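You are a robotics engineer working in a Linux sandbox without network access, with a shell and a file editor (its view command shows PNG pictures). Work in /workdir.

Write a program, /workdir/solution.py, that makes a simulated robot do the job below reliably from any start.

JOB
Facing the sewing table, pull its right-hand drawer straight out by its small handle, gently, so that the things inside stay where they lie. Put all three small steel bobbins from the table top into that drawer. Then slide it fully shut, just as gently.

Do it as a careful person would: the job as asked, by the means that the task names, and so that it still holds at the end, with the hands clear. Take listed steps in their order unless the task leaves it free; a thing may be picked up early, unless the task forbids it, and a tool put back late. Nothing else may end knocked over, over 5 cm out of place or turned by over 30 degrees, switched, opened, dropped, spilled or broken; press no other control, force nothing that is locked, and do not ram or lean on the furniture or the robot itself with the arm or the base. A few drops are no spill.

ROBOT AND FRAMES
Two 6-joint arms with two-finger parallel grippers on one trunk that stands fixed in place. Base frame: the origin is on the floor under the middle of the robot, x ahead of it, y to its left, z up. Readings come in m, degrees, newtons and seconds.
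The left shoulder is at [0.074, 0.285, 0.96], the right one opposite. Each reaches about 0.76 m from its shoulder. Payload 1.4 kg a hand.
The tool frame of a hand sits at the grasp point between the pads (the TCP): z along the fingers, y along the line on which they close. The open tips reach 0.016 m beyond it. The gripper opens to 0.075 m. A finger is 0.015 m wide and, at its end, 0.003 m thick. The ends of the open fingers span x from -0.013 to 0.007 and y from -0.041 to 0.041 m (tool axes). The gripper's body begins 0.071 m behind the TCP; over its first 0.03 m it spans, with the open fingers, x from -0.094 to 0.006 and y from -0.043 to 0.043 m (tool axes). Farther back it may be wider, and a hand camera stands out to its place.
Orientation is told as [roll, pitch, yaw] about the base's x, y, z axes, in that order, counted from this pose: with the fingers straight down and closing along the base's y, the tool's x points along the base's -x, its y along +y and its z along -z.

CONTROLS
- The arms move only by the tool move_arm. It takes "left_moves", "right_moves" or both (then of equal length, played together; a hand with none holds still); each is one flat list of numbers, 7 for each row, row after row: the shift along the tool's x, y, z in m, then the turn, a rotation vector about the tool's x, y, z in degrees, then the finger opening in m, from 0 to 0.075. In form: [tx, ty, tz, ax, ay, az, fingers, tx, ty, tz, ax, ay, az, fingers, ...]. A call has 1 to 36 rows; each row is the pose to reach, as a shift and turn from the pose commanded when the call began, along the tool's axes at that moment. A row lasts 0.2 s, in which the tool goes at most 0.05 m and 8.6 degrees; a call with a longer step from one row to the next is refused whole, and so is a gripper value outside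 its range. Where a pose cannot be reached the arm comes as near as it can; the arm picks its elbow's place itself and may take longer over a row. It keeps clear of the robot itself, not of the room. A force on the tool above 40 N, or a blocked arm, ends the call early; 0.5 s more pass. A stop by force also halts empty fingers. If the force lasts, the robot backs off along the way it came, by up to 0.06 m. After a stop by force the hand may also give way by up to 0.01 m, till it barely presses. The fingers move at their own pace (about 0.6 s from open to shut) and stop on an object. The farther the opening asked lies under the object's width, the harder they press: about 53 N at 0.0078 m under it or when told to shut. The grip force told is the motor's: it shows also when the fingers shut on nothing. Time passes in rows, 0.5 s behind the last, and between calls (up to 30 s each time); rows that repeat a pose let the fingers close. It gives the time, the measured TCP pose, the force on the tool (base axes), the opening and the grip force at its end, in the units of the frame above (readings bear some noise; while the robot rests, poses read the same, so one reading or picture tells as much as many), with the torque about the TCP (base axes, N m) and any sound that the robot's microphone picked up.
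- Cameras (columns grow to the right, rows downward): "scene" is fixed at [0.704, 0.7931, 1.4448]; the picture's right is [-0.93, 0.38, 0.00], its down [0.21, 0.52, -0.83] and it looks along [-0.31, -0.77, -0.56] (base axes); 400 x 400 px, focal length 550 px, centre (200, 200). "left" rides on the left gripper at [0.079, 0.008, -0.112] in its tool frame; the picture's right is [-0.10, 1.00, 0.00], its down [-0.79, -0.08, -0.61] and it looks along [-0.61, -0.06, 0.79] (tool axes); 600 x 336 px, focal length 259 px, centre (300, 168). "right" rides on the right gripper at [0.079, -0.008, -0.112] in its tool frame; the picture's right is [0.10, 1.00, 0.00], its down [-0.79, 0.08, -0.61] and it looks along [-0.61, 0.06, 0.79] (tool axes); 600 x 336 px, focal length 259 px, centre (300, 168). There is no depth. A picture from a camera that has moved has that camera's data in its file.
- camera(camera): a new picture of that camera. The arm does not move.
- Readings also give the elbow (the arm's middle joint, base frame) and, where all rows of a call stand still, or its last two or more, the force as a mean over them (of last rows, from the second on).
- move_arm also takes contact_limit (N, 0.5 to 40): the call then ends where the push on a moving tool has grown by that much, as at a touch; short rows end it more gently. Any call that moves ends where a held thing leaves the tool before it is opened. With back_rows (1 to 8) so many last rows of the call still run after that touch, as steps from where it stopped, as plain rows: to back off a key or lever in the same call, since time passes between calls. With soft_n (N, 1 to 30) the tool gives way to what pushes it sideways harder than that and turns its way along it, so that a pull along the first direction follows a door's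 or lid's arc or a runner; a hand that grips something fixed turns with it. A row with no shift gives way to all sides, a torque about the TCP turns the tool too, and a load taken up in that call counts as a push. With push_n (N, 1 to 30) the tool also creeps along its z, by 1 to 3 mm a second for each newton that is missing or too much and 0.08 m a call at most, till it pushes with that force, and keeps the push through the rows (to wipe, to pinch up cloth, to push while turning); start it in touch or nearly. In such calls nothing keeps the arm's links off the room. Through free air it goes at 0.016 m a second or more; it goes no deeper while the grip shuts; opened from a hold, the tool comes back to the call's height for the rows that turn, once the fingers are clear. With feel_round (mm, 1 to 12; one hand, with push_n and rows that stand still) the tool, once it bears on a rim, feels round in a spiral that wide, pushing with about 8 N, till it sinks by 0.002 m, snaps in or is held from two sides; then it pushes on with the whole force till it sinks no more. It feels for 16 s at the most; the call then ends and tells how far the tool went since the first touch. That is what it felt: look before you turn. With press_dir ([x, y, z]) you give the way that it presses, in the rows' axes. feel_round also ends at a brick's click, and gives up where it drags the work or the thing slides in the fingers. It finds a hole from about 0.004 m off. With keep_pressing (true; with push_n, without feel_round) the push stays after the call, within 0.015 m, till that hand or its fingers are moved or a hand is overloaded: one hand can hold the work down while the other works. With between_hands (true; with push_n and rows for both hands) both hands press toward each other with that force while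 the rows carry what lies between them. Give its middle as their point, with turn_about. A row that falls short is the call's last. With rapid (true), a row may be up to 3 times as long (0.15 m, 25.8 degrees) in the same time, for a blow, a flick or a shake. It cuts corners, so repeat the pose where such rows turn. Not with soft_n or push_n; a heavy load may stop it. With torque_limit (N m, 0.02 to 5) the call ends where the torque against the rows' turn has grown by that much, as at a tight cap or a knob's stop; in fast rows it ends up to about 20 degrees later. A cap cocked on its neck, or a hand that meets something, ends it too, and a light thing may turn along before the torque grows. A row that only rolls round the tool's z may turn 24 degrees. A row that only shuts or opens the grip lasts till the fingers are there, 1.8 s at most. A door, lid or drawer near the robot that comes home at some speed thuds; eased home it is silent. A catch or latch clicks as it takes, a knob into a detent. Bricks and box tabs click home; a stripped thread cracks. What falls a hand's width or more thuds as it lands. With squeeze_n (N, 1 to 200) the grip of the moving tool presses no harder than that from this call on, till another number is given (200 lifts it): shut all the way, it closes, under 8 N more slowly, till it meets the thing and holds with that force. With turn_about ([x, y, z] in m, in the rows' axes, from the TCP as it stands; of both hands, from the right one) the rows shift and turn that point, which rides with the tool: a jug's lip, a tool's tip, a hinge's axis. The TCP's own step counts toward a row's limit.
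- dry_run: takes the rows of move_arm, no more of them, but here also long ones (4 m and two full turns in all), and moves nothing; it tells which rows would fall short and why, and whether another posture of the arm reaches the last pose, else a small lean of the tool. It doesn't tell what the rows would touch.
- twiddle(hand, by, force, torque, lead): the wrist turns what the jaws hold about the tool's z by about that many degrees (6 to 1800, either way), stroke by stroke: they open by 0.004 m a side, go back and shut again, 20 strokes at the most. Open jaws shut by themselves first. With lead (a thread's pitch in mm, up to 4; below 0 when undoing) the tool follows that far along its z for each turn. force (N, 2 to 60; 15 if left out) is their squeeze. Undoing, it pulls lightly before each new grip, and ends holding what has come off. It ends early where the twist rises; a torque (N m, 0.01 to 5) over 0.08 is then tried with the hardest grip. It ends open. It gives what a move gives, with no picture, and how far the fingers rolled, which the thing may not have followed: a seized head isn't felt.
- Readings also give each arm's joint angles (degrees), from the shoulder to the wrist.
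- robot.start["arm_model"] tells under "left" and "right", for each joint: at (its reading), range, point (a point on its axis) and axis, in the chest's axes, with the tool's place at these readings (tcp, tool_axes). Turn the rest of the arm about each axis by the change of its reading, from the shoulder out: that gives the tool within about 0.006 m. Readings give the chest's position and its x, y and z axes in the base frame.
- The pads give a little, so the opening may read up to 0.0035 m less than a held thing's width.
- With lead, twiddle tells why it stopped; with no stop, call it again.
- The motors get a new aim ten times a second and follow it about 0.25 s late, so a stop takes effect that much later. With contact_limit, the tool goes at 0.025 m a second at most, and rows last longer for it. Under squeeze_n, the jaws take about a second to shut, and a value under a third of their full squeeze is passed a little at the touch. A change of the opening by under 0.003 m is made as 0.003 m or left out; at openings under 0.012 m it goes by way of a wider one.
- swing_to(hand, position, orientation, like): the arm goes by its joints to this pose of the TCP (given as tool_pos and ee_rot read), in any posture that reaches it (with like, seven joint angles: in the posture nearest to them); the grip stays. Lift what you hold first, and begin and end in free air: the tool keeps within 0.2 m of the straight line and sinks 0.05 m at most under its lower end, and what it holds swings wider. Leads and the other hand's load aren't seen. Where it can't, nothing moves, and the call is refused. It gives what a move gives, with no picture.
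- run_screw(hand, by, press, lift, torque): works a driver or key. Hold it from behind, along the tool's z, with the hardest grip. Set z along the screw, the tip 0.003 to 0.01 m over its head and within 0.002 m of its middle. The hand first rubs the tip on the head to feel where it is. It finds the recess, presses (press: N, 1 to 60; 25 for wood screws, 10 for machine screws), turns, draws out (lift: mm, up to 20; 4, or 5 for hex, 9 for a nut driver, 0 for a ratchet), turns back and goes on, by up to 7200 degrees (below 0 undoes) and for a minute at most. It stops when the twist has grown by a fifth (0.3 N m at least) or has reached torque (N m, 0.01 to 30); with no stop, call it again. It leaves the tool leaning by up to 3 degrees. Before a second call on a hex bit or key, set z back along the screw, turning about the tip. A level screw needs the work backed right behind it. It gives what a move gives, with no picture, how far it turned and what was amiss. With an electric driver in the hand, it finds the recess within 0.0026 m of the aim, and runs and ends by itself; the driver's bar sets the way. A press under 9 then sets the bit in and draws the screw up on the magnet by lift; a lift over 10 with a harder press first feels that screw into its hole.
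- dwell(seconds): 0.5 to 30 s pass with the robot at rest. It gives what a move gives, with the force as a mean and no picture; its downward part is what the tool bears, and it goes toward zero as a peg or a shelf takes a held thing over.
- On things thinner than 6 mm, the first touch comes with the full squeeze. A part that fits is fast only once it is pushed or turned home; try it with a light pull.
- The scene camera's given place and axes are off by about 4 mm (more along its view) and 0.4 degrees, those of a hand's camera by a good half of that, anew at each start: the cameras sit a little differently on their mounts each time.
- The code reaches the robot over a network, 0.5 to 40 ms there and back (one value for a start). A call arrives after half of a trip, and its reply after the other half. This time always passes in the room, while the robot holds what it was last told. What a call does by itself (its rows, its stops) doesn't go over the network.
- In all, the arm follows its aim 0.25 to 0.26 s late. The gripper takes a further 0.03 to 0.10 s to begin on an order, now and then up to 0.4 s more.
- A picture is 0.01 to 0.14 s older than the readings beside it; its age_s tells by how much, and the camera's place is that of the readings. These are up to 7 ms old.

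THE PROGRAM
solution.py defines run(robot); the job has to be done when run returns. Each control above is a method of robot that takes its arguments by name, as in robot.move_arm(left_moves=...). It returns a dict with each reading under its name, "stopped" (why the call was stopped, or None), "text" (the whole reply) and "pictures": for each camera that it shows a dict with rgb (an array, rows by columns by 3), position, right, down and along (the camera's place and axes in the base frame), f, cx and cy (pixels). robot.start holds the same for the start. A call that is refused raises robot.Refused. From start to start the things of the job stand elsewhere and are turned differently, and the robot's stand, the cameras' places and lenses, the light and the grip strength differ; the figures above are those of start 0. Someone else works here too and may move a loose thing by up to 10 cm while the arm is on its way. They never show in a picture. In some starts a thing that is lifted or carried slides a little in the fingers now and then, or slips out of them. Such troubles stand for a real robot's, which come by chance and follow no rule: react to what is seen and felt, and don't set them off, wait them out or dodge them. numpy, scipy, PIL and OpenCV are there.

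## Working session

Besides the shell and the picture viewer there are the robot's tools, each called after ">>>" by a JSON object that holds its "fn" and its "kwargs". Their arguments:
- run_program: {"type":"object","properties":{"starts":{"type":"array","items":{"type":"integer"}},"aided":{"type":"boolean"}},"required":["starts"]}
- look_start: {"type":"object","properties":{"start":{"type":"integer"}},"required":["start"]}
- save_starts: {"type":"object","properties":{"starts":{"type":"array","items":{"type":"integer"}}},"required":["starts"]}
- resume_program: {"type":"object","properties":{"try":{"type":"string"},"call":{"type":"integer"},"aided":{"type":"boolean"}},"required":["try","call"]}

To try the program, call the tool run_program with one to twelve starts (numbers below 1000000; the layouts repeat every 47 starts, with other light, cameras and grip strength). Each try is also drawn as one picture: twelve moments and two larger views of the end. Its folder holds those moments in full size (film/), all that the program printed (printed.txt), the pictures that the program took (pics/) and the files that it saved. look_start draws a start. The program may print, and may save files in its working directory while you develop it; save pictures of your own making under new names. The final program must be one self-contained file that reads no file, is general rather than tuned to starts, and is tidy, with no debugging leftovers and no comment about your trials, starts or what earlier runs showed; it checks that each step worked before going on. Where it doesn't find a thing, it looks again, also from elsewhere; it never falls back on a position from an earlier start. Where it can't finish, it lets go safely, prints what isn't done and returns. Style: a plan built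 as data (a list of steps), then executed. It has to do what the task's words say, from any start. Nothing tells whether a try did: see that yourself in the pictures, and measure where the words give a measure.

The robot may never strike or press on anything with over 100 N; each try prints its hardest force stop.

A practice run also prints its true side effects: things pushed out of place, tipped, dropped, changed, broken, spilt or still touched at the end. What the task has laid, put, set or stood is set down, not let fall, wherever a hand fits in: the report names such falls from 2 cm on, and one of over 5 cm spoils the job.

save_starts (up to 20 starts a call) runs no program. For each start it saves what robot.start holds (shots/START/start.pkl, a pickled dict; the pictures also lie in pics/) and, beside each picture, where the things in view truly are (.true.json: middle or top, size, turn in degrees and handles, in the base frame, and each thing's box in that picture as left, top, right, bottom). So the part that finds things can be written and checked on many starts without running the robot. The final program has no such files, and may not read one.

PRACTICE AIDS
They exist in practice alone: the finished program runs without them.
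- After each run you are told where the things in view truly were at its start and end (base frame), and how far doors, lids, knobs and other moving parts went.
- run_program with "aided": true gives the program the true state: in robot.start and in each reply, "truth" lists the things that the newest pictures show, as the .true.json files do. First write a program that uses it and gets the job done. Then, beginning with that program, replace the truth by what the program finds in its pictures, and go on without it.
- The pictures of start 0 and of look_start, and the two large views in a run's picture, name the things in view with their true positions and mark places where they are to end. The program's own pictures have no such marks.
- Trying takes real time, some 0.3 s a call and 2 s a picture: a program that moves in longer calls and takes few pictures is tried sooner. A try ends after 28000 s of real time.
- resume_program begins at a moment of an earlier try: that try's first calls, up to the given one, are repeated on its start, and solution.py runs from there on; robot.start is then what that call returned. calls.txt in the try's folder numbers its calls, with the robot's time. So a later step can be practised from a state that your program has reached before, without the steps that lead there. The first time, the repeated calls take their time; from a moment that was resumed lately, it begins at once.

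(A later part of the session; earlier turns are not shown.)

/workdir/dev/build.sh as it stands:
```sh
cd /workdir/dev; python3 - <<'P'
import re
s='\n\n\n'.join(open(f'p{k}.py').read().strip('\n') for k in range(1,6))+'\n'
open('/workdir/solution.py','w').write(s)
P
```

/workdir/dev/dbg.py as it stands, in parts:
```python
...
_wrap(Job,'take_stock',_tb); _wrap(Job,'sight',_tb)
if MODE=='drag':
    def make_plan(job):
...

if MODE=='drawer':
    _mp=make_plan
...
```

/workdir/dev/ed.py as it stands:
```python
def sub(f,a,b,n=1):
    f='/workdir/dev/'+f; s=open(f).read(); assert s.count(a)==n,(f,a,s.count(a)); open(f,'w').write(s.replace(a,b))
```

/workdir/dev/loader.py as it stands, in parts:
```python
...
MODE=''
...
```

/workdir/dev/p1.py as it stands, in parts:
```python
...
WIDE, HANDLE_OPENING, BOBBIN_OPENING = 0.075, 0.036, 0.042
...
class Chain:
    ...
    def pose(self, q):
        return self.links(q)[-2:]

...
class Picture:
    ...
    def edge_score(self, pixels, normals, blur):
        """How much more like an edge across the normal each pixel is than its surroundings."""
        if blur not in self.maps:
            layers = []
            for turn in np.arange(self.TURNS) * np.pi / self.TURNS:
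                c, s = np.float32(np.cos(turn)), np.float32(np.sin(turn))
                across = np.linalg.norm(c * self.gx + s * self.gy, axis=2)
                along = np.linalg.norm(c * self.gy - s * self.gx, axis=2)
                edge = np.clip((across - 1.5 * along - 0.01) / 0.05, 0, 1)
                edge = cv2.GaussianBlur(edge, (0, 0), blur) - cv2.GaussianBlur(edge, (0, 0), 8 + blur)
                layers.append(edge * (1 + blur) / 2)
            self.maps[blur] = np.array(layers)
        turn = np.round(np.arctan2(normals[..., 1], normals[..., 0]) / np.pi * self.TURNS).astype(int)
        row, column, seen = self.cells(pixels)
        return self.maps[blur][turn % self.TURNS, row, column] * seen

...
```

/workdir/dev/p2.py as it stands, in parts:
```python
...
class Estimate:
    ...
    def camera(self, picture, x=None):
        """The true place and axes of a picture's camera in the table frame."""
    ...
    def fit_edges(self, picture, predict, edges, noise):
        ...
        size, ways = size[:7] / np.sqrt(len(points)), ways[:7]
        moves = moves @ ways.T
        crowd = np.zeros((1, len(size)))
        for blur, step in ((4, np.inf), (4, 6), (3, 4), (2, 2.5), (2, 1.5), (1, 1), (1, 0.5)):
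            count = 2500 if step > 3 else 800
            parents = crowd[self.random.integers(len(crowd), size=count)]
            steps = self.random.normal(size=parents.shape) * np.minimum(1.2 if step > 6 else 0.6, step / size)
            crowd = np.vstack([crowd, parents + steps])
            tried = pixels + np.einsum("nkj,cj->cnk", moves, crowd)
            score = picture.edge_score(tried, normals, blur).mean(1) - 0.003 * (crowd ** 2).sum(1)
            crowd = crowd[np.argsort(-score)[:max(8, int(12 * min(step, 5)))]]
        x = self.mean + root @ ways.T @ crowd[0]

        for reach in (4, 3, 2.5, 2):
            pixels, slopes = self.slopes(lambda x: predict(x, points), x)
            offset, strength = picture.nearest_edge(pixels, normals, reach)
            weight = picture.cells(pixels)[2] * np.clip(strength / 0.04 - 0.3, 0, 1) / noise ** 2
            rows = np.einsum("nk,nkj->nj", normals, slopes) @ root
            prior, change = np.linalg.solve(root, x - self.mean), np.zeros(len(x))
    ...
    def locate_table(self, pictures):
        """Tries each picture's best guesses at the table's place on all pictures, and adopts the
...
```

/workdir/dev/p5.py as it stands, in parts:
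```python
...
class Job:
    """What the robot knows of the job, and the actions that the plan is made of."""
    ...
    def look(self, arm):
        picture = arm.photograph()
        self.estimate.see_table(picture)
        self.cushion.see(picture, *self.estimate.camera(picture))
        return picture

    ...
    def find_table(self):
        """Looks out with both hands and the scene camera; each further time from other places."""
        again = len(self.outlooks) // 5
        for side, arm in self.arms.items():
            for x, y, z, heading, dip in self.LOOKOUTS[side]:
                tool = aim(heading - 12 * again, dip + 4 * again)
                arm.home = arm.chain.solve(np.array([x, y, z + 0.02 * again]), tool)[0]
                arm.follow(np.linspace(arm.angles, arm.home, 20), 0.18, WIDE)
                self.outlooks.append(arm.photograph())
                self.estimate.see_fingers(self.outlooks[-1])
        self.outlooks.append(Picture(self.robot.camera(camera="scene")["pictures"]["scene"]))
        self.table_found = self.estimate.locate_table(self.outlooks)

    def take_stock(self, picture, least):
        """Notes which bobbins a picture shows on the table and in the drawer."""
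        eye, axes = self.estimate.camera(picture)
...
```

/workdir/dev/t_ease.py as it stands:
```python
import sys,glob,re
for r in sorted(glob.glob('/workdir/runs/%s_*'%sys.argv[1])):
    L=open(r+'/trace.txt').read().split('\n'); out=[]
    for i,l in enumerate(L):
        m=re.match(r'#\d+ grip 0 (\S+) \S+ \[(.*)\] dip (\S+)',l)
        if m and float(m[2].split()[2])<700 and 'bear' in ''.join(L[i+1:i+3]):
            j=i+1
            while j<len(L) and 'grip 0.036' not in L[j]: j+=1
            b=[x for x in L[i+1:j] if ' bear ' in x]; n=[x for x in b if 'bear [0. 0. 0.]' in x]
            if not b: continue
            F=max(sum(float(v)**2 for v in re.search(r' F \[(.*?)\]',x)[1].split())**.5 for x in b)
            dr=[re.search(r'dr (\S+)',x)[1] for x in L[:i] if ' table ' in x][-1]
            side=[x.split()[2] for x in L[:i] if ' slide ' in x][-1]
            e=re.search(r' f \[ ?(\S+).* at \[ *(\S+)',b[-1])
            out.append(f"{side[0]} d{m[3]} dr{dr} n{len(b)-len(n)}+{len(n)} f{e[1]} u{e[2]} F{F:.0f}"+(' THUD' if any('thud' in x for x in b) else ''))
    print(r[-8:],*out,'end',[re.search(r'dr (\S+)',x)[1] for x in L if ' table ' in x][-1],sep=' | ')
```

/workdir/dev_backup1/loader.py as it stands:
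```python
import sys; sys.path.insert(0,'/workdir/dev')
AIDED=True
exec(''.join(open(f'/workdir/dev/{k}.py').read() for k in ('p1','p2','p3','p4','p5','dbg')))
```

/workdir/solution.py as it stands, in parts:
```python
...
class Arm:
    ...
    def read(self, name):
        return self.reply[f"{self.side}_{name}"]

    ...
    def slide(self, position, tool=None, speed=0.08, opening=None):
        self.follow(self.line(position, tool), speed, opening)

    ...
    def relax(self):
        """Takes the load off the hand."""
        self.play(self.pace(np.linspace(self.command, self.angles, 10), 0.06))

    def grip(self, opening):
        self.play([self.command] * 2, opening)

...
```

```bash
cd /workdir; ls -la runs/031_start426 runs/031_start426/pics; cat runs/031_start426/printed.txt; cat runs/031_start426/calls.txt; cmp solution.py dev/final_v1.py; free -m; nproc; cat /sys/fs/cgroup/memory.max /sys/fs/cgroup/memory.events 2>/dev/null; ls -la --time-style=full-iso runs/031_*/printed.txt runs/031_*/solution.py | awk '{print $7,$9}'
```

```text
runs/031_start426:
total 1120
drwxr-xr-x  4 agent agent    4096 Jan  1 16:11 .
drwxr-xr-x 94 agent agent    4096 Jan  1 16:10 ..
-rw-r--r--  1 agent agent     146 Jan  1  1970 calls.txt
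drwxr-xr-x  2 agent agent    4096 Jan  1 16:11 film
-rw-r--r--  1 agent agent 1054610 Jan  1  1970 film.png
drwxr-xr-x  2 agent agent    4096 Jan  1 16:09 pics
-rw-r--r--  1 agent agent       0 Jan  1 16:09 printed.txt
-rw-r--r--  1 agent agent   67626 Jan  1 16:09 solution.py

runs/031_start426/pics:
total 2364
drwxr-xr-x 2 agent agent   4096 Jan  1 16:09 .
drwxr-xr-x 4 agent agent   4096 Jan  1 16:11 ..
-rw-r--r-- 1 agent agent    199 Jan  1  1970 000_left.json
-rw-r--r-- 1 agent agent 292393 Jan  1  1970 000_left.png
-rw-r--r-- 1 agent agent    198 Jan  1  1970 000_right.json
-rw-r--r-- 1 agent agent 322353 Jan  1  1970 000_right.png
-rw-r--r-- 1 agent agent    197 Jan  1  1970 000_scene.json
-rw-r--r-- 1 agent agent 278917 Jan  1  1970 000_scene.png
-rw-r--r-- 1 agent agent    197 Jan  1  1970 002_left.json
-rw-r--r-- 1 agent agent 260706 Jan  1  1970 002_left.png
-rw-r--r-- 1 agent agent    197 Jan  1  1970 005_left.json
-rw-r--r-- 1 agent agent 271842 Jan  1  1970 005_left.png
-rw-r--r-- 1 agent agent    200 Jan  1  1970 007_right.json
-rw-r--r-- 1 agent agent 333433 Jan  1  1970 007_right.png
-rw-r--r-- 1 agent agent    197 Jan  1  1970 010_right.json
-rw-r--r-- 1 agent agent 324914 Jan  1  1970 010_right.png
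-rw-r--r-- 1 agent agent    197 Jan  1  1970 011_scene.json
-rw-r--r-- 1 agent agent 276617 Jan  1  1970 011_scene.png
1 2.6 s move_arm
2 2.6 s camera
3 5.5 s move_arm
4 5.5 s camera
5 8.6 s move_arm
6 8.6 s camera
7 11.5 s move_arm
8 11.5 s camera
9 12.1 s camera
               total        used        free      shared  buff/cache   available
Mem:            3984         296        3767          13          89        3688
Swap:              0           0           0
2
16:22:20.899090352 runs/031_start423/printed.txt
16:09:33.902082824 runs/031_start423/solution.py
16:23:30.090774472 runs/031_start424/printed.txt
16:10:07.688873820 runs/031_start424/solution.py
16:21:57.273415694 runs/031_start425/printed.txt
16:09:35.938168270 runs/031_start425/solution.py
16:09:05.479814095 runs/031_start426/printed.txt
16:09:05.136841369 runs/031_start426/solution.py
16:22:51.279501972 runs/031_start427/printed.txt
16:09:35.990068877 runs/031_start427/solution.py
16:21:08.150228798 runs/031_start428/printed.txt
16:09:05.309032962 runs/031_start428/solution.py
16:22:10.390337156 runs/031_start429/printed.txt
16:09:04.958970012 runs/031_start429/solution.py
16:21:55.931021924 runs/031_start430/printed.txt
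16:10:07.384837542 runs/031_start430/solution.py
16:21:55.539182144 runs/031_start431/printed.txt
16:10:07.468822383 runs/031_start431/solution.py
16:23:22.854185176 runs/031_start432/printed.txt
16:09:35.864599327 runs/031_start432/solution.py
16:22:46.588784331 runs/031_start433/printed.txt
16:10:03.423464909 runs/031_start433/solution.py
16:22:07.239316002 runs/031_start434/printed.txt
16:09:05.214851615 runs/031_start434/solution.py
```

```bash
cd /workdir/dev; python3 - <<'E'
from ed import sub
sub('p1.py','''                layers.append(edge * (1 + blur) / 2)
''','''                layers.append(np.round(np.clip(edge * (1 + blur) / 2, -1.27, 1.27) * 100).astype(np.int8))
''')
sub('p1.py',"return self.maps[blur][turn % self.TURNS, row, column] * seen","return self.maps[blur][turn % self.TURNS, row, column] * seen / np.float32(100)")
sub('p2.py','''            tried = pixels + np.einsum("nkj,cj->cnk", moves, crowd)
            score = picture.edge_score(tried, normals, blur).mean(1) - 0.003 * (crowd ** 2).sum(1)
''','''            tried = (pixels + np.einsum("nkj,cj->cnk", moves, part) for part in np.array_split(crowd, 10))
            score = np.concatenate([picture.edge_score(part, normals, blur).mean(1) for part in tried])
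            score = score - 0.003 * (crowd ** 2).sum(1)
''')
sub('p5.py','''        self.table_found = self.estimate.locate_table(self.outlooks)
''','''        self.table_found = self.estimate.locate_table(self.outlooks)
        if self.table_found:
            self.outlooks.clear()
''')
s=open('dbg.py').read()
if '_true_open' not in s:
    s=s.replace("if MODE=='drag':","""def _true_open(j,tag,side):
    if 'truth' not in j.robot.start or j.opened>0.02: return
    H=[np.array(t['handles'][0]) for t in j.robot.start['truth'] if t['name']=='sewing table right drawer'][0]
    c=j.robot.camera(camera=side)
    print('gap',tag,['%.1f'%(-(np.array(t['handles'][0])-H)@np.array([1,-1,0])/2**.5*1e3) for t in c['truth'] if t['name']=='sewing table right drawer'],'u %.1f'%(j.arms[side].pose()[0][0]*1e3))
def _leave(self):
    arm, self.at_handle = self.at_handle, None
    _true_open(self,'pushed',arm.side); arm.relax(); _true_open(self,'relaxed',arm.side)
    arm.grip(HANDLE_OPENING); _true_open(self,'opened',arm.side)
    position, tool = arm.pose()
    arm.slide(position - 0.06 * tool[:, 2]); _true_open(self,'left',arm.side)
    self.look(arm)
if 'gap' in MODE: Job.leave_handle=_leave
if MODE=='drag':""",1).replace("if MODE=='drawer':","if 'drawer' in MODE:")
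    open('dbg.py','w').write(s)
E
sh build.sh; python3 t_mem.py; sed -i 's/tracemalloc.start()/pass/;s/\[x\/\/2\*\*20 for x in tracemalloc.get_traced_memory()\]/0/' t_mem.py; python3 t_mem.py | tail -1; cd ..; sed "s/MODE=''/MODE='gap'/" dev/loader.py > solution.py
```

```text
imports 83
log 88 93
True [ 0.64304561 -0.06447688 -0.78934304] cpu 41.4 rss 116 traced now/peak [2, 155] 270
True [ 0.64304561 -0.06447688 -0.78934304] cpu 36.6 rss 59 traced now/peak 0 271
```

>>> {"fn": "run_program", "kwargs": {"starts": [432,433,434], "aided": true}}

```text
start 432: the program ran to its end; ended at 382 s after 218 calls; force stops 1, the hardest at 40 N; side effects: none; picture: runs/032_start432/film.png
truly, at the start (base frame, m): sewing table right drawer middle [0.787, -0.211, 0.651], slid to 0.0 (shut 0.0, open 0.34); bobbin middle [0.566, -0.2, 0.757], turned 96.0 degrees; bobbin middle [0.713, -0.191, 0.757], turned 129.0 degrees; bobbin middle [0.578, -0.325, 0.757], turned -118.0 degrees; rough stone middle [0.364, -0.512, 0.865], turned 116.0 degrees; rough stone middle [0.31, -0.566, 0.863], turned 160.0 degrees; rough stone middle [0.406, -0.557, 0.864], turned -103.0 degrees; stone tray middle [0.332, -0.587, 0.862], turned -135.0 degrees; rough stone middle [0.353, -0.608, 0.864], turned 169.0 degrees; rough stone middle [0.258, -0.619, 0.863], turned 64.0 degrees; rough stone middle [0.3, -0.661, 0.863], turned -176.0 degrees
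truly, at the end (base frame, m): sewing table right drawer middle [0.787, -0.211, 0.651], slid to -0.0 (shut 0.0, open 0.34); rough stone middle [0.364, -0.512, 0.865], turned 116.0 degrees; rough stone middle [0.406, -0.557, 0.864], turned -103.0 degrees; rough stone middle [0.31, -0.566, 0.863], turned 160.0 degrees; stone tray middle [0.332, -0.587, 0.862], turned -135.0 degrees; rough stone middle [0.353, -0.608, 0.864], turned 169.0 degrees; rough stone middle [0.258, -0.619, 0.863], turned 64.0 degrees; rough stone middle [0.3, -0.661, 0.863], turned -176.0 degrees; stone tumbler power switch middle [0.488, -0.679, 0.887], slid to -0.0 (shut 0.0, open 0.012); pin cushion middle [0.672, -0.431, 0.77]
truly, parts that move: sewing table right drawer slides from 0 (shut) to 340 (open) mm: 0 at the start, 0 to 293.4 on the way, -0 at the end; stone tumbler power switch slides from 0 (shut) to 12 (open) mm: -0 at the start, -0 to -0 on the way, -0 at the end; sewing machine power switch slides from 0 (shut) to 12 (open) mm: -0 at the start, -0 to -0 on the way, -0 at the end; sewing machine stitch dial turns from 0 (shut) to 180 (open) degrees: 0 at the start, 0 to 0 on the way, 0 at the end; sewing machine hand wheel turns from 0 (shut) to 360 (open) degrees: -0 at the start, -0 to -0 on the way, -0 at the end; sewing machine run switch slides from 0 (shut) to 12 (open) mm: -0 at the start, -0 to -0 on the way, -0 at the end; sewing machine needle bar slides from 0 (shut) to 12 (open) mm: 0.2 at the start, 0.2 to 0.2 on the way, 0.2 at the end; sewing machine presser foot slides from 0 (shut) to 14 (open) mm: 0.1 at the start, 0.1 to 0.1 on the way, 0.1 at the end
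While trying to put bobbin 3 of 3 in: the bobbin is not in the fingers.
While trying to put bobbin 3 of 3 in: the bobbin is not in the fingers.
While trying to put bobbin 3 of 3 in: the bobbin is not in the fingers.
While trying to ease the drawer fully shut: the left arm was stopped (stopped in row 3 (left hand): the force on the tool passed its limit at 40 N (the readings are from after the stop); the commanded pose is now the measured one).
gap pushed ['0.0'] u -3.2
gap relaxed ['0.0'] u -3.6
gap opened ['0.0'] u -3.3
gap left ['0.0'] u -60.3
gap pushed ['0.0'] u -2.2
gap relaxed ['0.0'] u -3.1
gap opened ['0.0'] u -3.4
gap left ['0.0'] u -62.7
All steps are done.

start 433: the program ran to its end; ended at 436 s after 249 calls; force stops 4, the hardest at 40 N; side effects: none; picture: runs/032_start433/film.png
truly, at the start (base frame, m): sewing table right drawer middle [0.787, -0.211, 0.651], slid to 0.0 (shut 0.0, open 0.34); bobbin middle [0.537, -0.31, 0.757], turned 151.0 degrees; bobbin middle [0.622, -0.392, 0.757], turned 175.0 degrees; bobbin middle [0.747, -0.386, 0.757], turned 32.0 degrees; rough stone middle [0.364, -0.512, 0.865], turned 116.0 degrees; rough stone middle [0.406, -0.557, 0.864], turned -103.0 degrees; stone tray middle [0.332, -0.587, 0.862], turned -135.0 degrees; pin cushion middle [0.672, -0.431, 0.77]; stone tumbler power switch middle [0.488, -0.679, 0.887], slid to -0.0 (shut 0.0, open 0.012)
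truly, at the end (base frame, m): sewing table right drawer middle [0.787, -0.211, 0.651], slid to 0.0 (shut 0.0, open 0.34); rough stone middle [0.406, -0.557, 0.864], turned -103.0 degrees; stone tray middle [0.332, -0.587, 0.862], turned -135.0 degrees; stone tumbler power switch middle [0.488, -0.679, 0.887], slid to -0.0 (shut 0.0, open 0.012); pin cushion middle [0.672, -0.431, 0.77]
truly, parts that move: sewing table right drawer slides from 0 (shut) to 340 (open) mm: 0 at the start, 0 to 284.5 on the way, 0 at the end; stone tumbler power switch slides from 0 (shut) to 12 (open) mm: -0 at the start, -0 to -0 on the way, -0 at the end; sewing machine power switch slides from 0 (shut) to 12 (open) mm: -0 at the start, -0 to -0 on the way, -0 at the end; sewing machine stitch dial turns from 0 (shut) to 180 (open) degrees: 0 at the start, 0 to 0 on the way, 0 at the end; sewing machine hand wheel turns from 0 (shut) to 360 (open) degrees: -0 at the start, -0 to -0 on the way, -0 at the end; sewing machine needle bar slides from 0 (shut) to 12 (open) mm: 0.2 at the start, 0.2 to 0.2 on the way, 0.2 at the end
While trying to put bobbin 1 of 3 in: the bobbin is not in the fingers.
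While trying to ease the drawer fully shut: the left arm was stopped (stopped in row 3 (left hand): the force on the tool passed its limit at 40 N (the readings are from after the stop); the commanded pose is now the measured one).
gap pushed ['0.0'] u -15.9
gap relaxed ['0.0'] u -15.6
gap opened ['0.0'] u -15.6
gap left ['0.0'] u -73.2
While trying to ease the drawer fully shut: the left arm was stopped (stopped in row 6 (left hand): the force on the tool passed its limit at 40 N (the readings are from after the stop); the commanded pose is now the measured one).
gap pushed ['0.0'] u -13.6
gap relaxed ['0.0'] u -13.6
gap opened ['0.0'] u -13.7
gap left ['0.0'] u -71.6
While trying to ease the drawer fully shut: the left arm was stopped (stopped in row 6 (left hand): the force on the tool passed its limit at 40 N (the readings are from after the stop); the commanded pose is now the measured one).
gap pushed ['0.0'] u -13.8
gap relaxed ['0.0'] u -13.8
gap opened ['0.0'] u -14.1
gap left ['0.0'] u -72.1
While trying to ease the drawer fully shut: the left arm was stopped (stopped in row 6 (left hand): the force on the tool passed its limit at 40 N (the readings are from after the stop); the commanded pose is now the measured one).
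gap pushed ['0.0'] u -11.8
gap relaxed ['0.0'] u -11.9
gap opened ['0.0'] u -11.7
gap left ['0.0'] u -69.8
Not done: ease the drawer fully shut.

start 434: the program ran to its end; ended at 411 s after 199 calls; force stops 1, the hardest at 40 N; side effects: none; picture: runs/032_start434/film.png
truly, at the start (base frame, m): sewing table right drawer middle [0.858, -0.211, 0.651], slid to 0.0 (shut 0.0, open 0.34); bobbin middle [0.548, -0.319, 0.757], turned 70.0 degrees; bobbin middle [0.508, -0.296, 0.757], turned 135.0 degrees; bobbin middle [0.609, -0.363, 0.757], turned -135.0 degrees; rough stone middle [0.434, -0.512, 0.865], turned 116.0 degrees; rough stone middle [0.477, -0.557, 0.864], turned -103.0 degrees; stone tray middle [0.403, -0.587, 0.862], turned -135.0 degrees
truly, at the end (base frame, m): sewing table right drawer middle [0.858, -0.211, 0.651], slid to -0.0 (shut 0.0, open 0.34); bobbin middle [0.726, -0.307, 0.644], turned 169.0 degrees; bobbin middle [0.686, -0.271, 0.645], turned 125.0 degrees; bobbin middle [0.767, -0.275, 0.644], turned -63.0 degrees; rough stone middle [0.434, -0.512, 0.865], turned 116.0 degrees; rough stone middle [0.477, -0.557, 0.864], turned -103.0 degrees; stone tray middle [0.403, -0.587, 0.862], turned -135.0 degrees; rough stone middle [0.424, -0.608, 0.864], turned 169.0 degrees
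truly, parts that move: sewing table right drawer slides from 0 (shut) to 340 (open) mm: 0 at the start, 0 to 286.4 on the way, -0 at the end; sewing machine power switch slides from 0 (shut) to 12 (open) mm: -0 at the start, -0 to -0 on the way, -0 at the end; sewing machine stitch dial turns from 0 (shut) to 180 (open) degrees: 0 at the start, 0 to 0 on the way, 0 at the end; stone tumbler power switch slides from 0 (shut) to 12 (open) mm: -0 at the start, -0 to -0 on the way, -0 at the end; sewing machine hand wheel turns from 0 (shut) to 360 (open) degrees: -0 at the start, -0 to -0 on the way, -0 at the end; stone tumbler lid turns from 0 (shut) to 95 (open) degrees: -0 at the start, -0 to -0 on the way, -0 at the end
While trying to ease the drawer fully shut: the right arm was stopped (stopped in row 8 (right hand): the force on the tool passed its limit at 40 N (the readings are from after the stop); the commanded pose is now the measured one).
gap pushed ['0.0'] u 6.6
gap relaxed ['0.0'] u 5.5
gap opened ['0.0'] u 9.7
gap left ['0.0'] u -37.5
gap pushed ['0.0'] u 13.6
gap relaxed ['0.0'] u 8.1
gap opened ['0.0'] u 14.7
gap left ['0.0'] u -34.3
All steps are done.
```

```bash
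cd /workdir; python3 dev/t_ease.py 032; f=runs/032_start433/trace.txt; n=$(grep -n "While trying to ease" $f | head -1 | cut -d: -f1); sed -n "$((n-38)),$((n+24))p" $f | grep -v -E "^gap|^note" | cut -c1-125 | tr -s ' '
```

```text
start432 | l d35 dr-1.6 n6+0 f-11.6 u-298.7 F22 | l d30 dr295.6 n7+0 f15.3 u-38.1 F23 | l d15 dr42.3 n3+16 f21.5 u-2.7 F26 | l d15 dr1.3 n0+14 f25.8 u-2.2 F28 | end | 2.4
start433 | l d35 dr0.7 n6+0 f-9. u-302.4 F18 | l d26 dr294.6 n6+0 f10.1 u-44.1 F16 | l d15 dr53.0 n4+7 f26.8 u-14.4 F28 | l d15 dr12.5 n0+11 f19.1 u-12.6 F31 | l d15 dr12.6 n0+12 f21.6 u-12.7 F29 | l d14 dr12.5 n0+12 f21.6 u-10.2 F25 | end | 12.8
start434 | r d25 dr-0.6 n10+0 f-15.8 u-300.8 F26 | r d20 dr286.7 n13+0 f14.5 u-38.6 F20 | r d9 dr45.9 n7+6 f19.9 u11.3 F25 | r d10 dr-6.1 n0+13 f23.6 u13.6 F31 | end | 0.2
#116 slide right [-125.8 -160.8 790.2] err [1.9 0.2 0.8] F [-0.4 -0.4 -2.6] w 41.1 
#117 slide right [-138.1 -212.1 811. ] err [ 1.2 -2.2 -1.3] F [-0.4 -4.9 -0.7] w 75.0 
#118 table right (13, 44) dr 294.6 place [636.6 -68.3 -44.9]
#118 top in [-123.6 -153.5] [-69.6 -77.5] [ -70.6 -133.5] cu [ 278. -234.]
#118 true [ -67.9 -140. 645. ] [-66.5 -83.4 645. ] [-120.2 -159.8 645. ]
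#119 slide right [ -35.1 -359.8 1060.1] err [-0.6 0.2 1.5] F [-0.4 -0.1 -2.3] w 75.0 
#120 slide left [-350.4 6.8 716.4] err [ 0.1 -1.3 -0.6] F [-0.5 0.9 2.2] w 74.7 
#121 table left (27, 33) dr 294.6 place [636.6 -68.3 -44.9]
#122 slide left [-323.6 2.1 683.7] err [-0.9 -0.2 0.3] F [-1.4 0.7 2.6] w 35.7 
#123 table left (15, 48) dr 294.6 place [636.6 -68.3 -44.9]
#124 slide left [-296.8 -2.6 671. ] err [-0.8 0.5 -0.7] F [-0.3 0.6 0. ] w 35.7 
#125 grip 0 0.0096 59.1 [-299.1 -2.5 666.6] dip 26
#127 bear [5. 0. 0.] f [0. 0. 0.] at [-298.6 -2.5 666.7] F [-6.9 0.2 6. ] rot [-0.2 0.5 0.3]
#128 bear [10. 0. 0.] f [3.3 0. 0. ] at [-293.9 -3.1 667. ] F [-10.2 1.3 7.1] rot [-0.2 0.2 -0.3]
#129 bear [10. 0. 0.] f [7.2 0. 0. ] at [-286.4 -2.8 666.9] F [-11.1 2.6 5.6] rot [-0.1 0.3 -0.3]
#130 bear [25. 0. 0.] f [9. 0. 0.] at [-262. -2.8 666.9] F [-10.5 0.9 7.1] rot [ 0.1 0.3 -0.1]
#131 bear [62.5 0. 0. ] f [9.4 0. 0. ] at [-200.5 -3.2 666.8] F [-11.5 1.2 7. ] rot [-0. 0.1 -0.1]
#132 bear [156.1 0. 0. ] f [10.1 0. 0. ] at [-44.1 5. 671.1] F [-13.7 -0.7 8.4] rot [ 0.3 -0.7 0.8]
#134 grip 0.036 0.0357 0.0 [-45.3 5.7 671.3] dip 24
#135 slide left [-99.3 14.5 696. ] err [-0.9 1.3 -2.1] F [ 4.1 2.3 -4.8] w 35.7 
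#136 table left (23, 50) dr 39.7 place [636.6 -68.3 -44.9]
#137 slide left [-99.1 8.2 706. ] err [-0.8 0.7 0.4] F [-0.7 0.1 -1.2] w 74.7 
#138 table left (29, 59) dr 39.7 place [636.6 -68.3 -44.9]
#139 slide left [-70.2 5.7 678.2] err [-0.9 0.7 1. ] F [-4. 0.4 5.3] w 35.7 
#140 table left (45, 12) dr 53.0 place [636.2 -67.1 -44.9]
#141 slide left [-54.7 3.2 670.5] err [-1.6 1. -1.6] F [-3.3 -0.3 2.9] w 35.7 
#142 grip 0 0.0099 59.3 [-56.2 4.2 669.2] dip 15
#144 bear [5. 0. 0.] f [0. 0. 0.] at [-54.9 3.4 668.1] F [-11.6 -2.8 8.8] rot [-0.1 -0. 0.1]
#145 bear [10. 0. 0.] f [5. 0. 0.] at [-47. 3.5 668.1] F [-12. -0.2 6.6] rot [ 0. -0.6 0. ]
#146 bear [25. 0. 0.] f [8.5 0. 0. ] at [-23.1 5.4 669.4] F [-13. -0.8 8.9] rot [ 0.1 -0.6 0. ]
#147 bear [9.7 0. 0. ] f [10.6 0. 0. ] at [-14.7 8.1 670.5] F [-17.7 -3.1 9.8] rot [ 0.1 -0.5 0.2]
#148 bear [0. 0. 0.] f [15.4 0. 0. ] at [-15. 7.7 669.3] F [-20.1 -2.9 9.9] rot [ 0.1 -0.6 0.1]
#149 bear [0. 0. 0.] f [18.1 0. 0. ] at [-14.4 7.6 670.5] F [-16. -2.4 6.9] rot [ 0.1 -0.7 0. ]
#150 bear [0. 0. 0.] f [18.9 0. 0. ] at [-14.4 7.6 670.5] F [-13.3 -1.9 4.7] rot [ 0.1 -0.7 0. ]
#151 bear [0. 0. 0.] f [20.9 0. 0. ] at [-14.4 7.6 670.5] F [-14.8 -1.3 3.2] rot [ 0.1 -0.7 0. ]
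#152 bear [0. 0. 0.] f [23. 0. 0.] at [-14.7 8.7 670.5] F [-19.9 -2.4 8.2] rot [ 0.1 -0.7 0.1]
#153 bear [0. 0. 0.] f [25.6 0. 0. ] at [-14.4 8.8 670.7] F [-22.1 -3.8 8.4] rot [ 0.1 -0.7 0.1]
#154 bear [0. 0. 0.] f [26.8 0. 0. ] at [-14.4 8.8 670.7] F [-25.3 -3.1 11.3] rot [ 0.1 -0.7 0.1]
While trying to ease the drawer fully shut: the left arm was stopped (stopped in row 3 (left hand): the force on the tool pas
#159 grip 0.036 0.0357 0.1 [-15.6 9.1 670.4] dip 14
#161 slide left [-73.6 14.1 684.8] err [ 0.4 -0.5 -3.7] F [ 3. 0.4 -4.4] w 35.7 stops so far: 1, the hardest at 40 N
#163 table left (18, 52) dr 12.5 place [636.2 -67.1 -44.9]
#164 slide left [-72.4 3. 706. ] err [1.6 0.1 2.1] F [ 3.3 0.9 -3.9] w 74.7 stops so far: 1, the hardest at 40 N
#165 table left (15, 61) dr 12.5 place [636.2 -67.1 -44.9]
#166 slide left [-43.4 3. 678.3] err [ 2. -0.5 2.4] F [-5.1 -1.1 5.4] w 35.7 stops so far: 1, the hardest at 40 N
#167 table left (3, 53) dr 12.5 place [636.2 -67.1 -44.9]
#168 slide left [-14.5 3. 670.5] err [1.5 0.4 2.8] F [-6.6 -0.1 4.7] w 35.7 stops so far: 1, the hardest at 40 N
#169 slide left [-14.5 3. 670.5] err [ 1.1 -0.5 1.7] F [-1.8 0.2 2.7] w 35.7 stops so far: 1, the hardest at 40 N
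#170 grip 0 0.0099 58.9 [-13.7 2.7 671. ] dip 15
#172 bear [0. 0. 0.] f [2. 0. 0.] at [-13.4 2.4 670.8] F [-10.9 -2.1 6.4] rot [-0.1 0.3 0.2] stops so far: 1, the hard
#173 bear [0. 0. 0.] f [3.8 0. 0. ] at [-12.9 2.2 671.5] F [-13.2 -2.7 7.8] rot [-0.1 0.2 0.1] stops so far: 1, the h
#174 bear [0. 0. 0.] f [4.7 0. 0. ] at [-12.9 2.2 671. ] F [-15.8 -2. 9.3] rot [-0.1 0.2 0.1] stops so far: 1, the h
#175 bear [0. 0. 0.] f [6.8 0. 0. ] at [-12.9 2.2 671. ] F [-17.6 -2.9 10.1] rot [-0.1 0.2 0.1] stops so far: 1, the h
#176 bear [0. 0. 0.] f [8.8 0. 0. ] at [-13. 2.5 671. ] F [-18.8 -2.6 11.2] rot [-0. 0.2 0.2] stops so far: 1, the h
#177 bear [0. 0. 0.] f [11. 0. 0.] at [-12.5 2.3 671.7] F [-21.8 -2.6 10.8] rot [-0.1 0.1 0.1] stops so far: 1, the h
#178 bear [0. 0. 0.] f [11.9 0. 0. ] at [-12.2 3.3 672.4] F [-22.6 -4.1 11.5] rot [-0.1 -0.1 0.1] stops so far: 1, th
#179 bear [0. 0. 0.] f [13.4 0. 0. ] at [-12.2 3.3 672.4] F [-21.4 -2.8 10.7] rot [-0.1 -0.1 0.1] stops so far: 1, th
#180 bear [0. 0. 0.] f [15.4 0. 0. ] at [-11.9 2.1 672.4] F [-21.7 -3.8 9.5] rot [-0.1 -0.1 -0. ] stops so far: 1, th
#181 bear [0. 0. 0.] f [16.9 0. 0. ] at [-12. 2.1 671.9] F [-26.4 -3.8 13. ] rot [-0.1 0. -0. ] stops so far: 1, th
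```

```bash
cd /workdir; f=runs/032_start432/trace.txt; n=$(grep -n "While trying to ease" $f | head -1 | cut -d: -f1); sed -n "$((n-20)),$((n))p" $f | grep -v -E "^gap|^note" | cut -c1-125 | tr -s ' '
```

```text
#156 grip 0 0.0098 52.8 [-43.3 -17.1 672.1] dip 15
#158 bear [5. 0. 0.] f [0. 0. 0.] at [-42.9 -15.9 672.2] F [-16.6 -4. 11. ] rot [-0.1 -0.8 -0. ]
#159 bear [10. 0. 0.] f [5. 0. 0.] at [-36.2 -15.6 673. ] F [-11.2 -1.9 1.5] rot [-0.2 -1.3 -0.1]
#160 bear [25. 0. 0.] f [10. 0. 0.] at [-12.9 -16.6 672.1] F [-19.3 -2.7 10.8] rot [-0.2 -0.5 -0.2]
#161 bear [0. 0. 0.] f [15.8 0. 0. ] at [-12.6 -17.2 671.9] F [-16.1 -2.3 7.7] rot [-0.4 -0.5 -0.3]
#162 bear [0. 0. 0.] f [17. 0. 0.] at [-12.2 -16.8 672.6] F [-17.4 -2.3 7.8] rot [-0.3 -0.6 -0.3]
#163 bear [0. 0. 0.] f [18.2 0. 0. ] at [-11.5 -16.7 673.1] F [-18.5 -2. 8.1] rot [-0.3 -0.6 -0.3]
#164 bear [0. 0. 0.] f [18.8 0. 0. ] at [-11.6 -16.7 672.7] F [-18.3 -2.8 8.1] rot [-0.4 -0.5 -0.3]
#165 bear [0. 0. 0.] f [21. 0. 0.] at [-10.7 -16.5 672.2] F [-17.1 -2.8 7.8] rot [-0.3 -0.2 -0.3]
#166 bear [0. 0. 0.] f [20.8 0. 0. ] at [ -9.1 -16.2 672.7] F [-20.2 -2.8 11.3] rot [-0.3 -0.2 -0.3]
#167 bear [0. 0. 0.] f [19.2 0. 0. ] at [ -8.4 -16.4 672.8] F [-19.4 -3.6 10.8] rot [-0.3 -0.2 -0.4]
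#168 bear [0. 0. 0.] f [19.6 0. 0. ] at [ -7.5 -15.9 672.2] F [-19.1 -2.2 10.2] rot [-0.4 0. -0.3]
#169 bear [0. 0. 0.] f [19.4 0. 0. ] at [ -6.6 -16. 672.2] F [-17.3 -2.2 9.2] rot [-0.4 0. -0.4]
#170 bear [0. 0. 0.] f [19.2 0. 0. ] at [ -6.6 -16. 672.2] F [-16.8 -2.5 8.2] rot [-0.4 0. -0.4]
#171 bear [0. 0. 0.] f [21.2 0. 0. ] at [ -5.3 -16.7 672.4] F [-18.5 -2. 9.3] rot [-0.4 0. -0.4]
#172 bear [0. 0. 0.] f [19.9 0. 0. ] at [ -4.8 -16.6 673.1] F [-17.7 -2.8 9.5] rot [-0.3 -0.1 -0.4]
#173 bear [0. 0. 0.] f [20.9 0. 0. ] at [ -3.8 -16.4 672.5] F [-15.3 -0.7 7.3] rot [-0.4 0. -0.4]
#174 bear [0. 0. 0.] f [20.5 0. 0. ] at [ -3.1 -16.3 672.1] F [-20. -2.9 9.7] rot [-0.4 0. -0.4]
#175 bear [0. 0. 0.] f [20.6 0. 0. ] at [ -2.6 -16.2 672.8] F [-19.9 -1.1 10.5] rot [-0.3 -0.1 -0.4]
#176 bear [0. 0. 0.] f [21.5 0. 0. ] at [ -2.7 -16.2 672.4] F [-22.7 -2.4 11.4] rot [-0.4 0. -0.4]
While trying to ease the drawer fully shut: the left arm was stopped (stopped in row 3 (left hand): the force on the tool pas
```

```bash
cd /workdir && ls && ls dev runs | head -100 && wc -l dev/p*.py && cat dev/build.sh && cat dev/loader.py
```

```text
dev
dev_backup1
dev_backup2
dev_backup3
pics
runs
shots
solution.py
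start0
dev:
__pycache__
a.jpg
b.png
ba.py
ba2.py
ba_2.pkl
ba_3.pkl
ba_8.pkl
build.sh
camerr.py
chroma.py
crop.py
dbg.py
det.pkl
ed.py
edges.py
final_v1.py
fing.py
fing2.py
fit1.py
fit2.py
fit3.py
geo.json
hands.jpg
kin.py
layouts.pkl
lib.py
loader.py
med_left.png
med_right.png
mkdata.py
mont.py
mosaic.py
p1.py
p2.py
p3.py
p4.py
p5.py
pics.py
places.pkl
rec.py
replay.py
scene0.jpg
scene1.jpg
scene2.jpg
scene3.jpg
sheet.py
sheet2.py
summ.py
t_bar.py
t_cont.py
t_cu.py
t_cu2.py
t_det.py
t_draw.py
t_ease.py
t_est.py
t_ev.py
t_feat.py
t_find.py
t_handle.py
t_held.py
t_hold.py
t_k.py
t_lag.py
t_mem.py
t_ov.py
t_over.py
t_plan.py
t_pull.py
t_pull2.py
t_push.py
t_res.py
t_scene.py
t_show.py
t_shut.py
t_tint.py
x_grip.py
x_shut.py
zoom.py

runs:
002_start1
005_start0
006_start2
006_start3
006_start8
007_start0
008_start0
009_start47
010_start47
011_start47
011_start48
011_start62
012_start47
013_start47
014_start47
015_start47
016_start48
  413 dev/p1.py
  213 dev/p2.py
  221 dev/p3.py
  142 dev/p4.py
  373 dev/p5.py
   13 dev/pics.py
 1375 total
cd /workdir/dev; python3 - <<'P'
import re
s='\n\n\n'.join(open(f'p{k}.py').read().strip('\n') for k in range(1,6))+'\n'
open('/workdir/solution.py','w').write(s)
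P
import sys; sys.path.insert(0,'/workdir/dev')
MODE=''
exec(''.join(open(f'/workdir/dev/{k}.py').read() for k in ('p1','p2','p3','p4','p5','dbg')))
```

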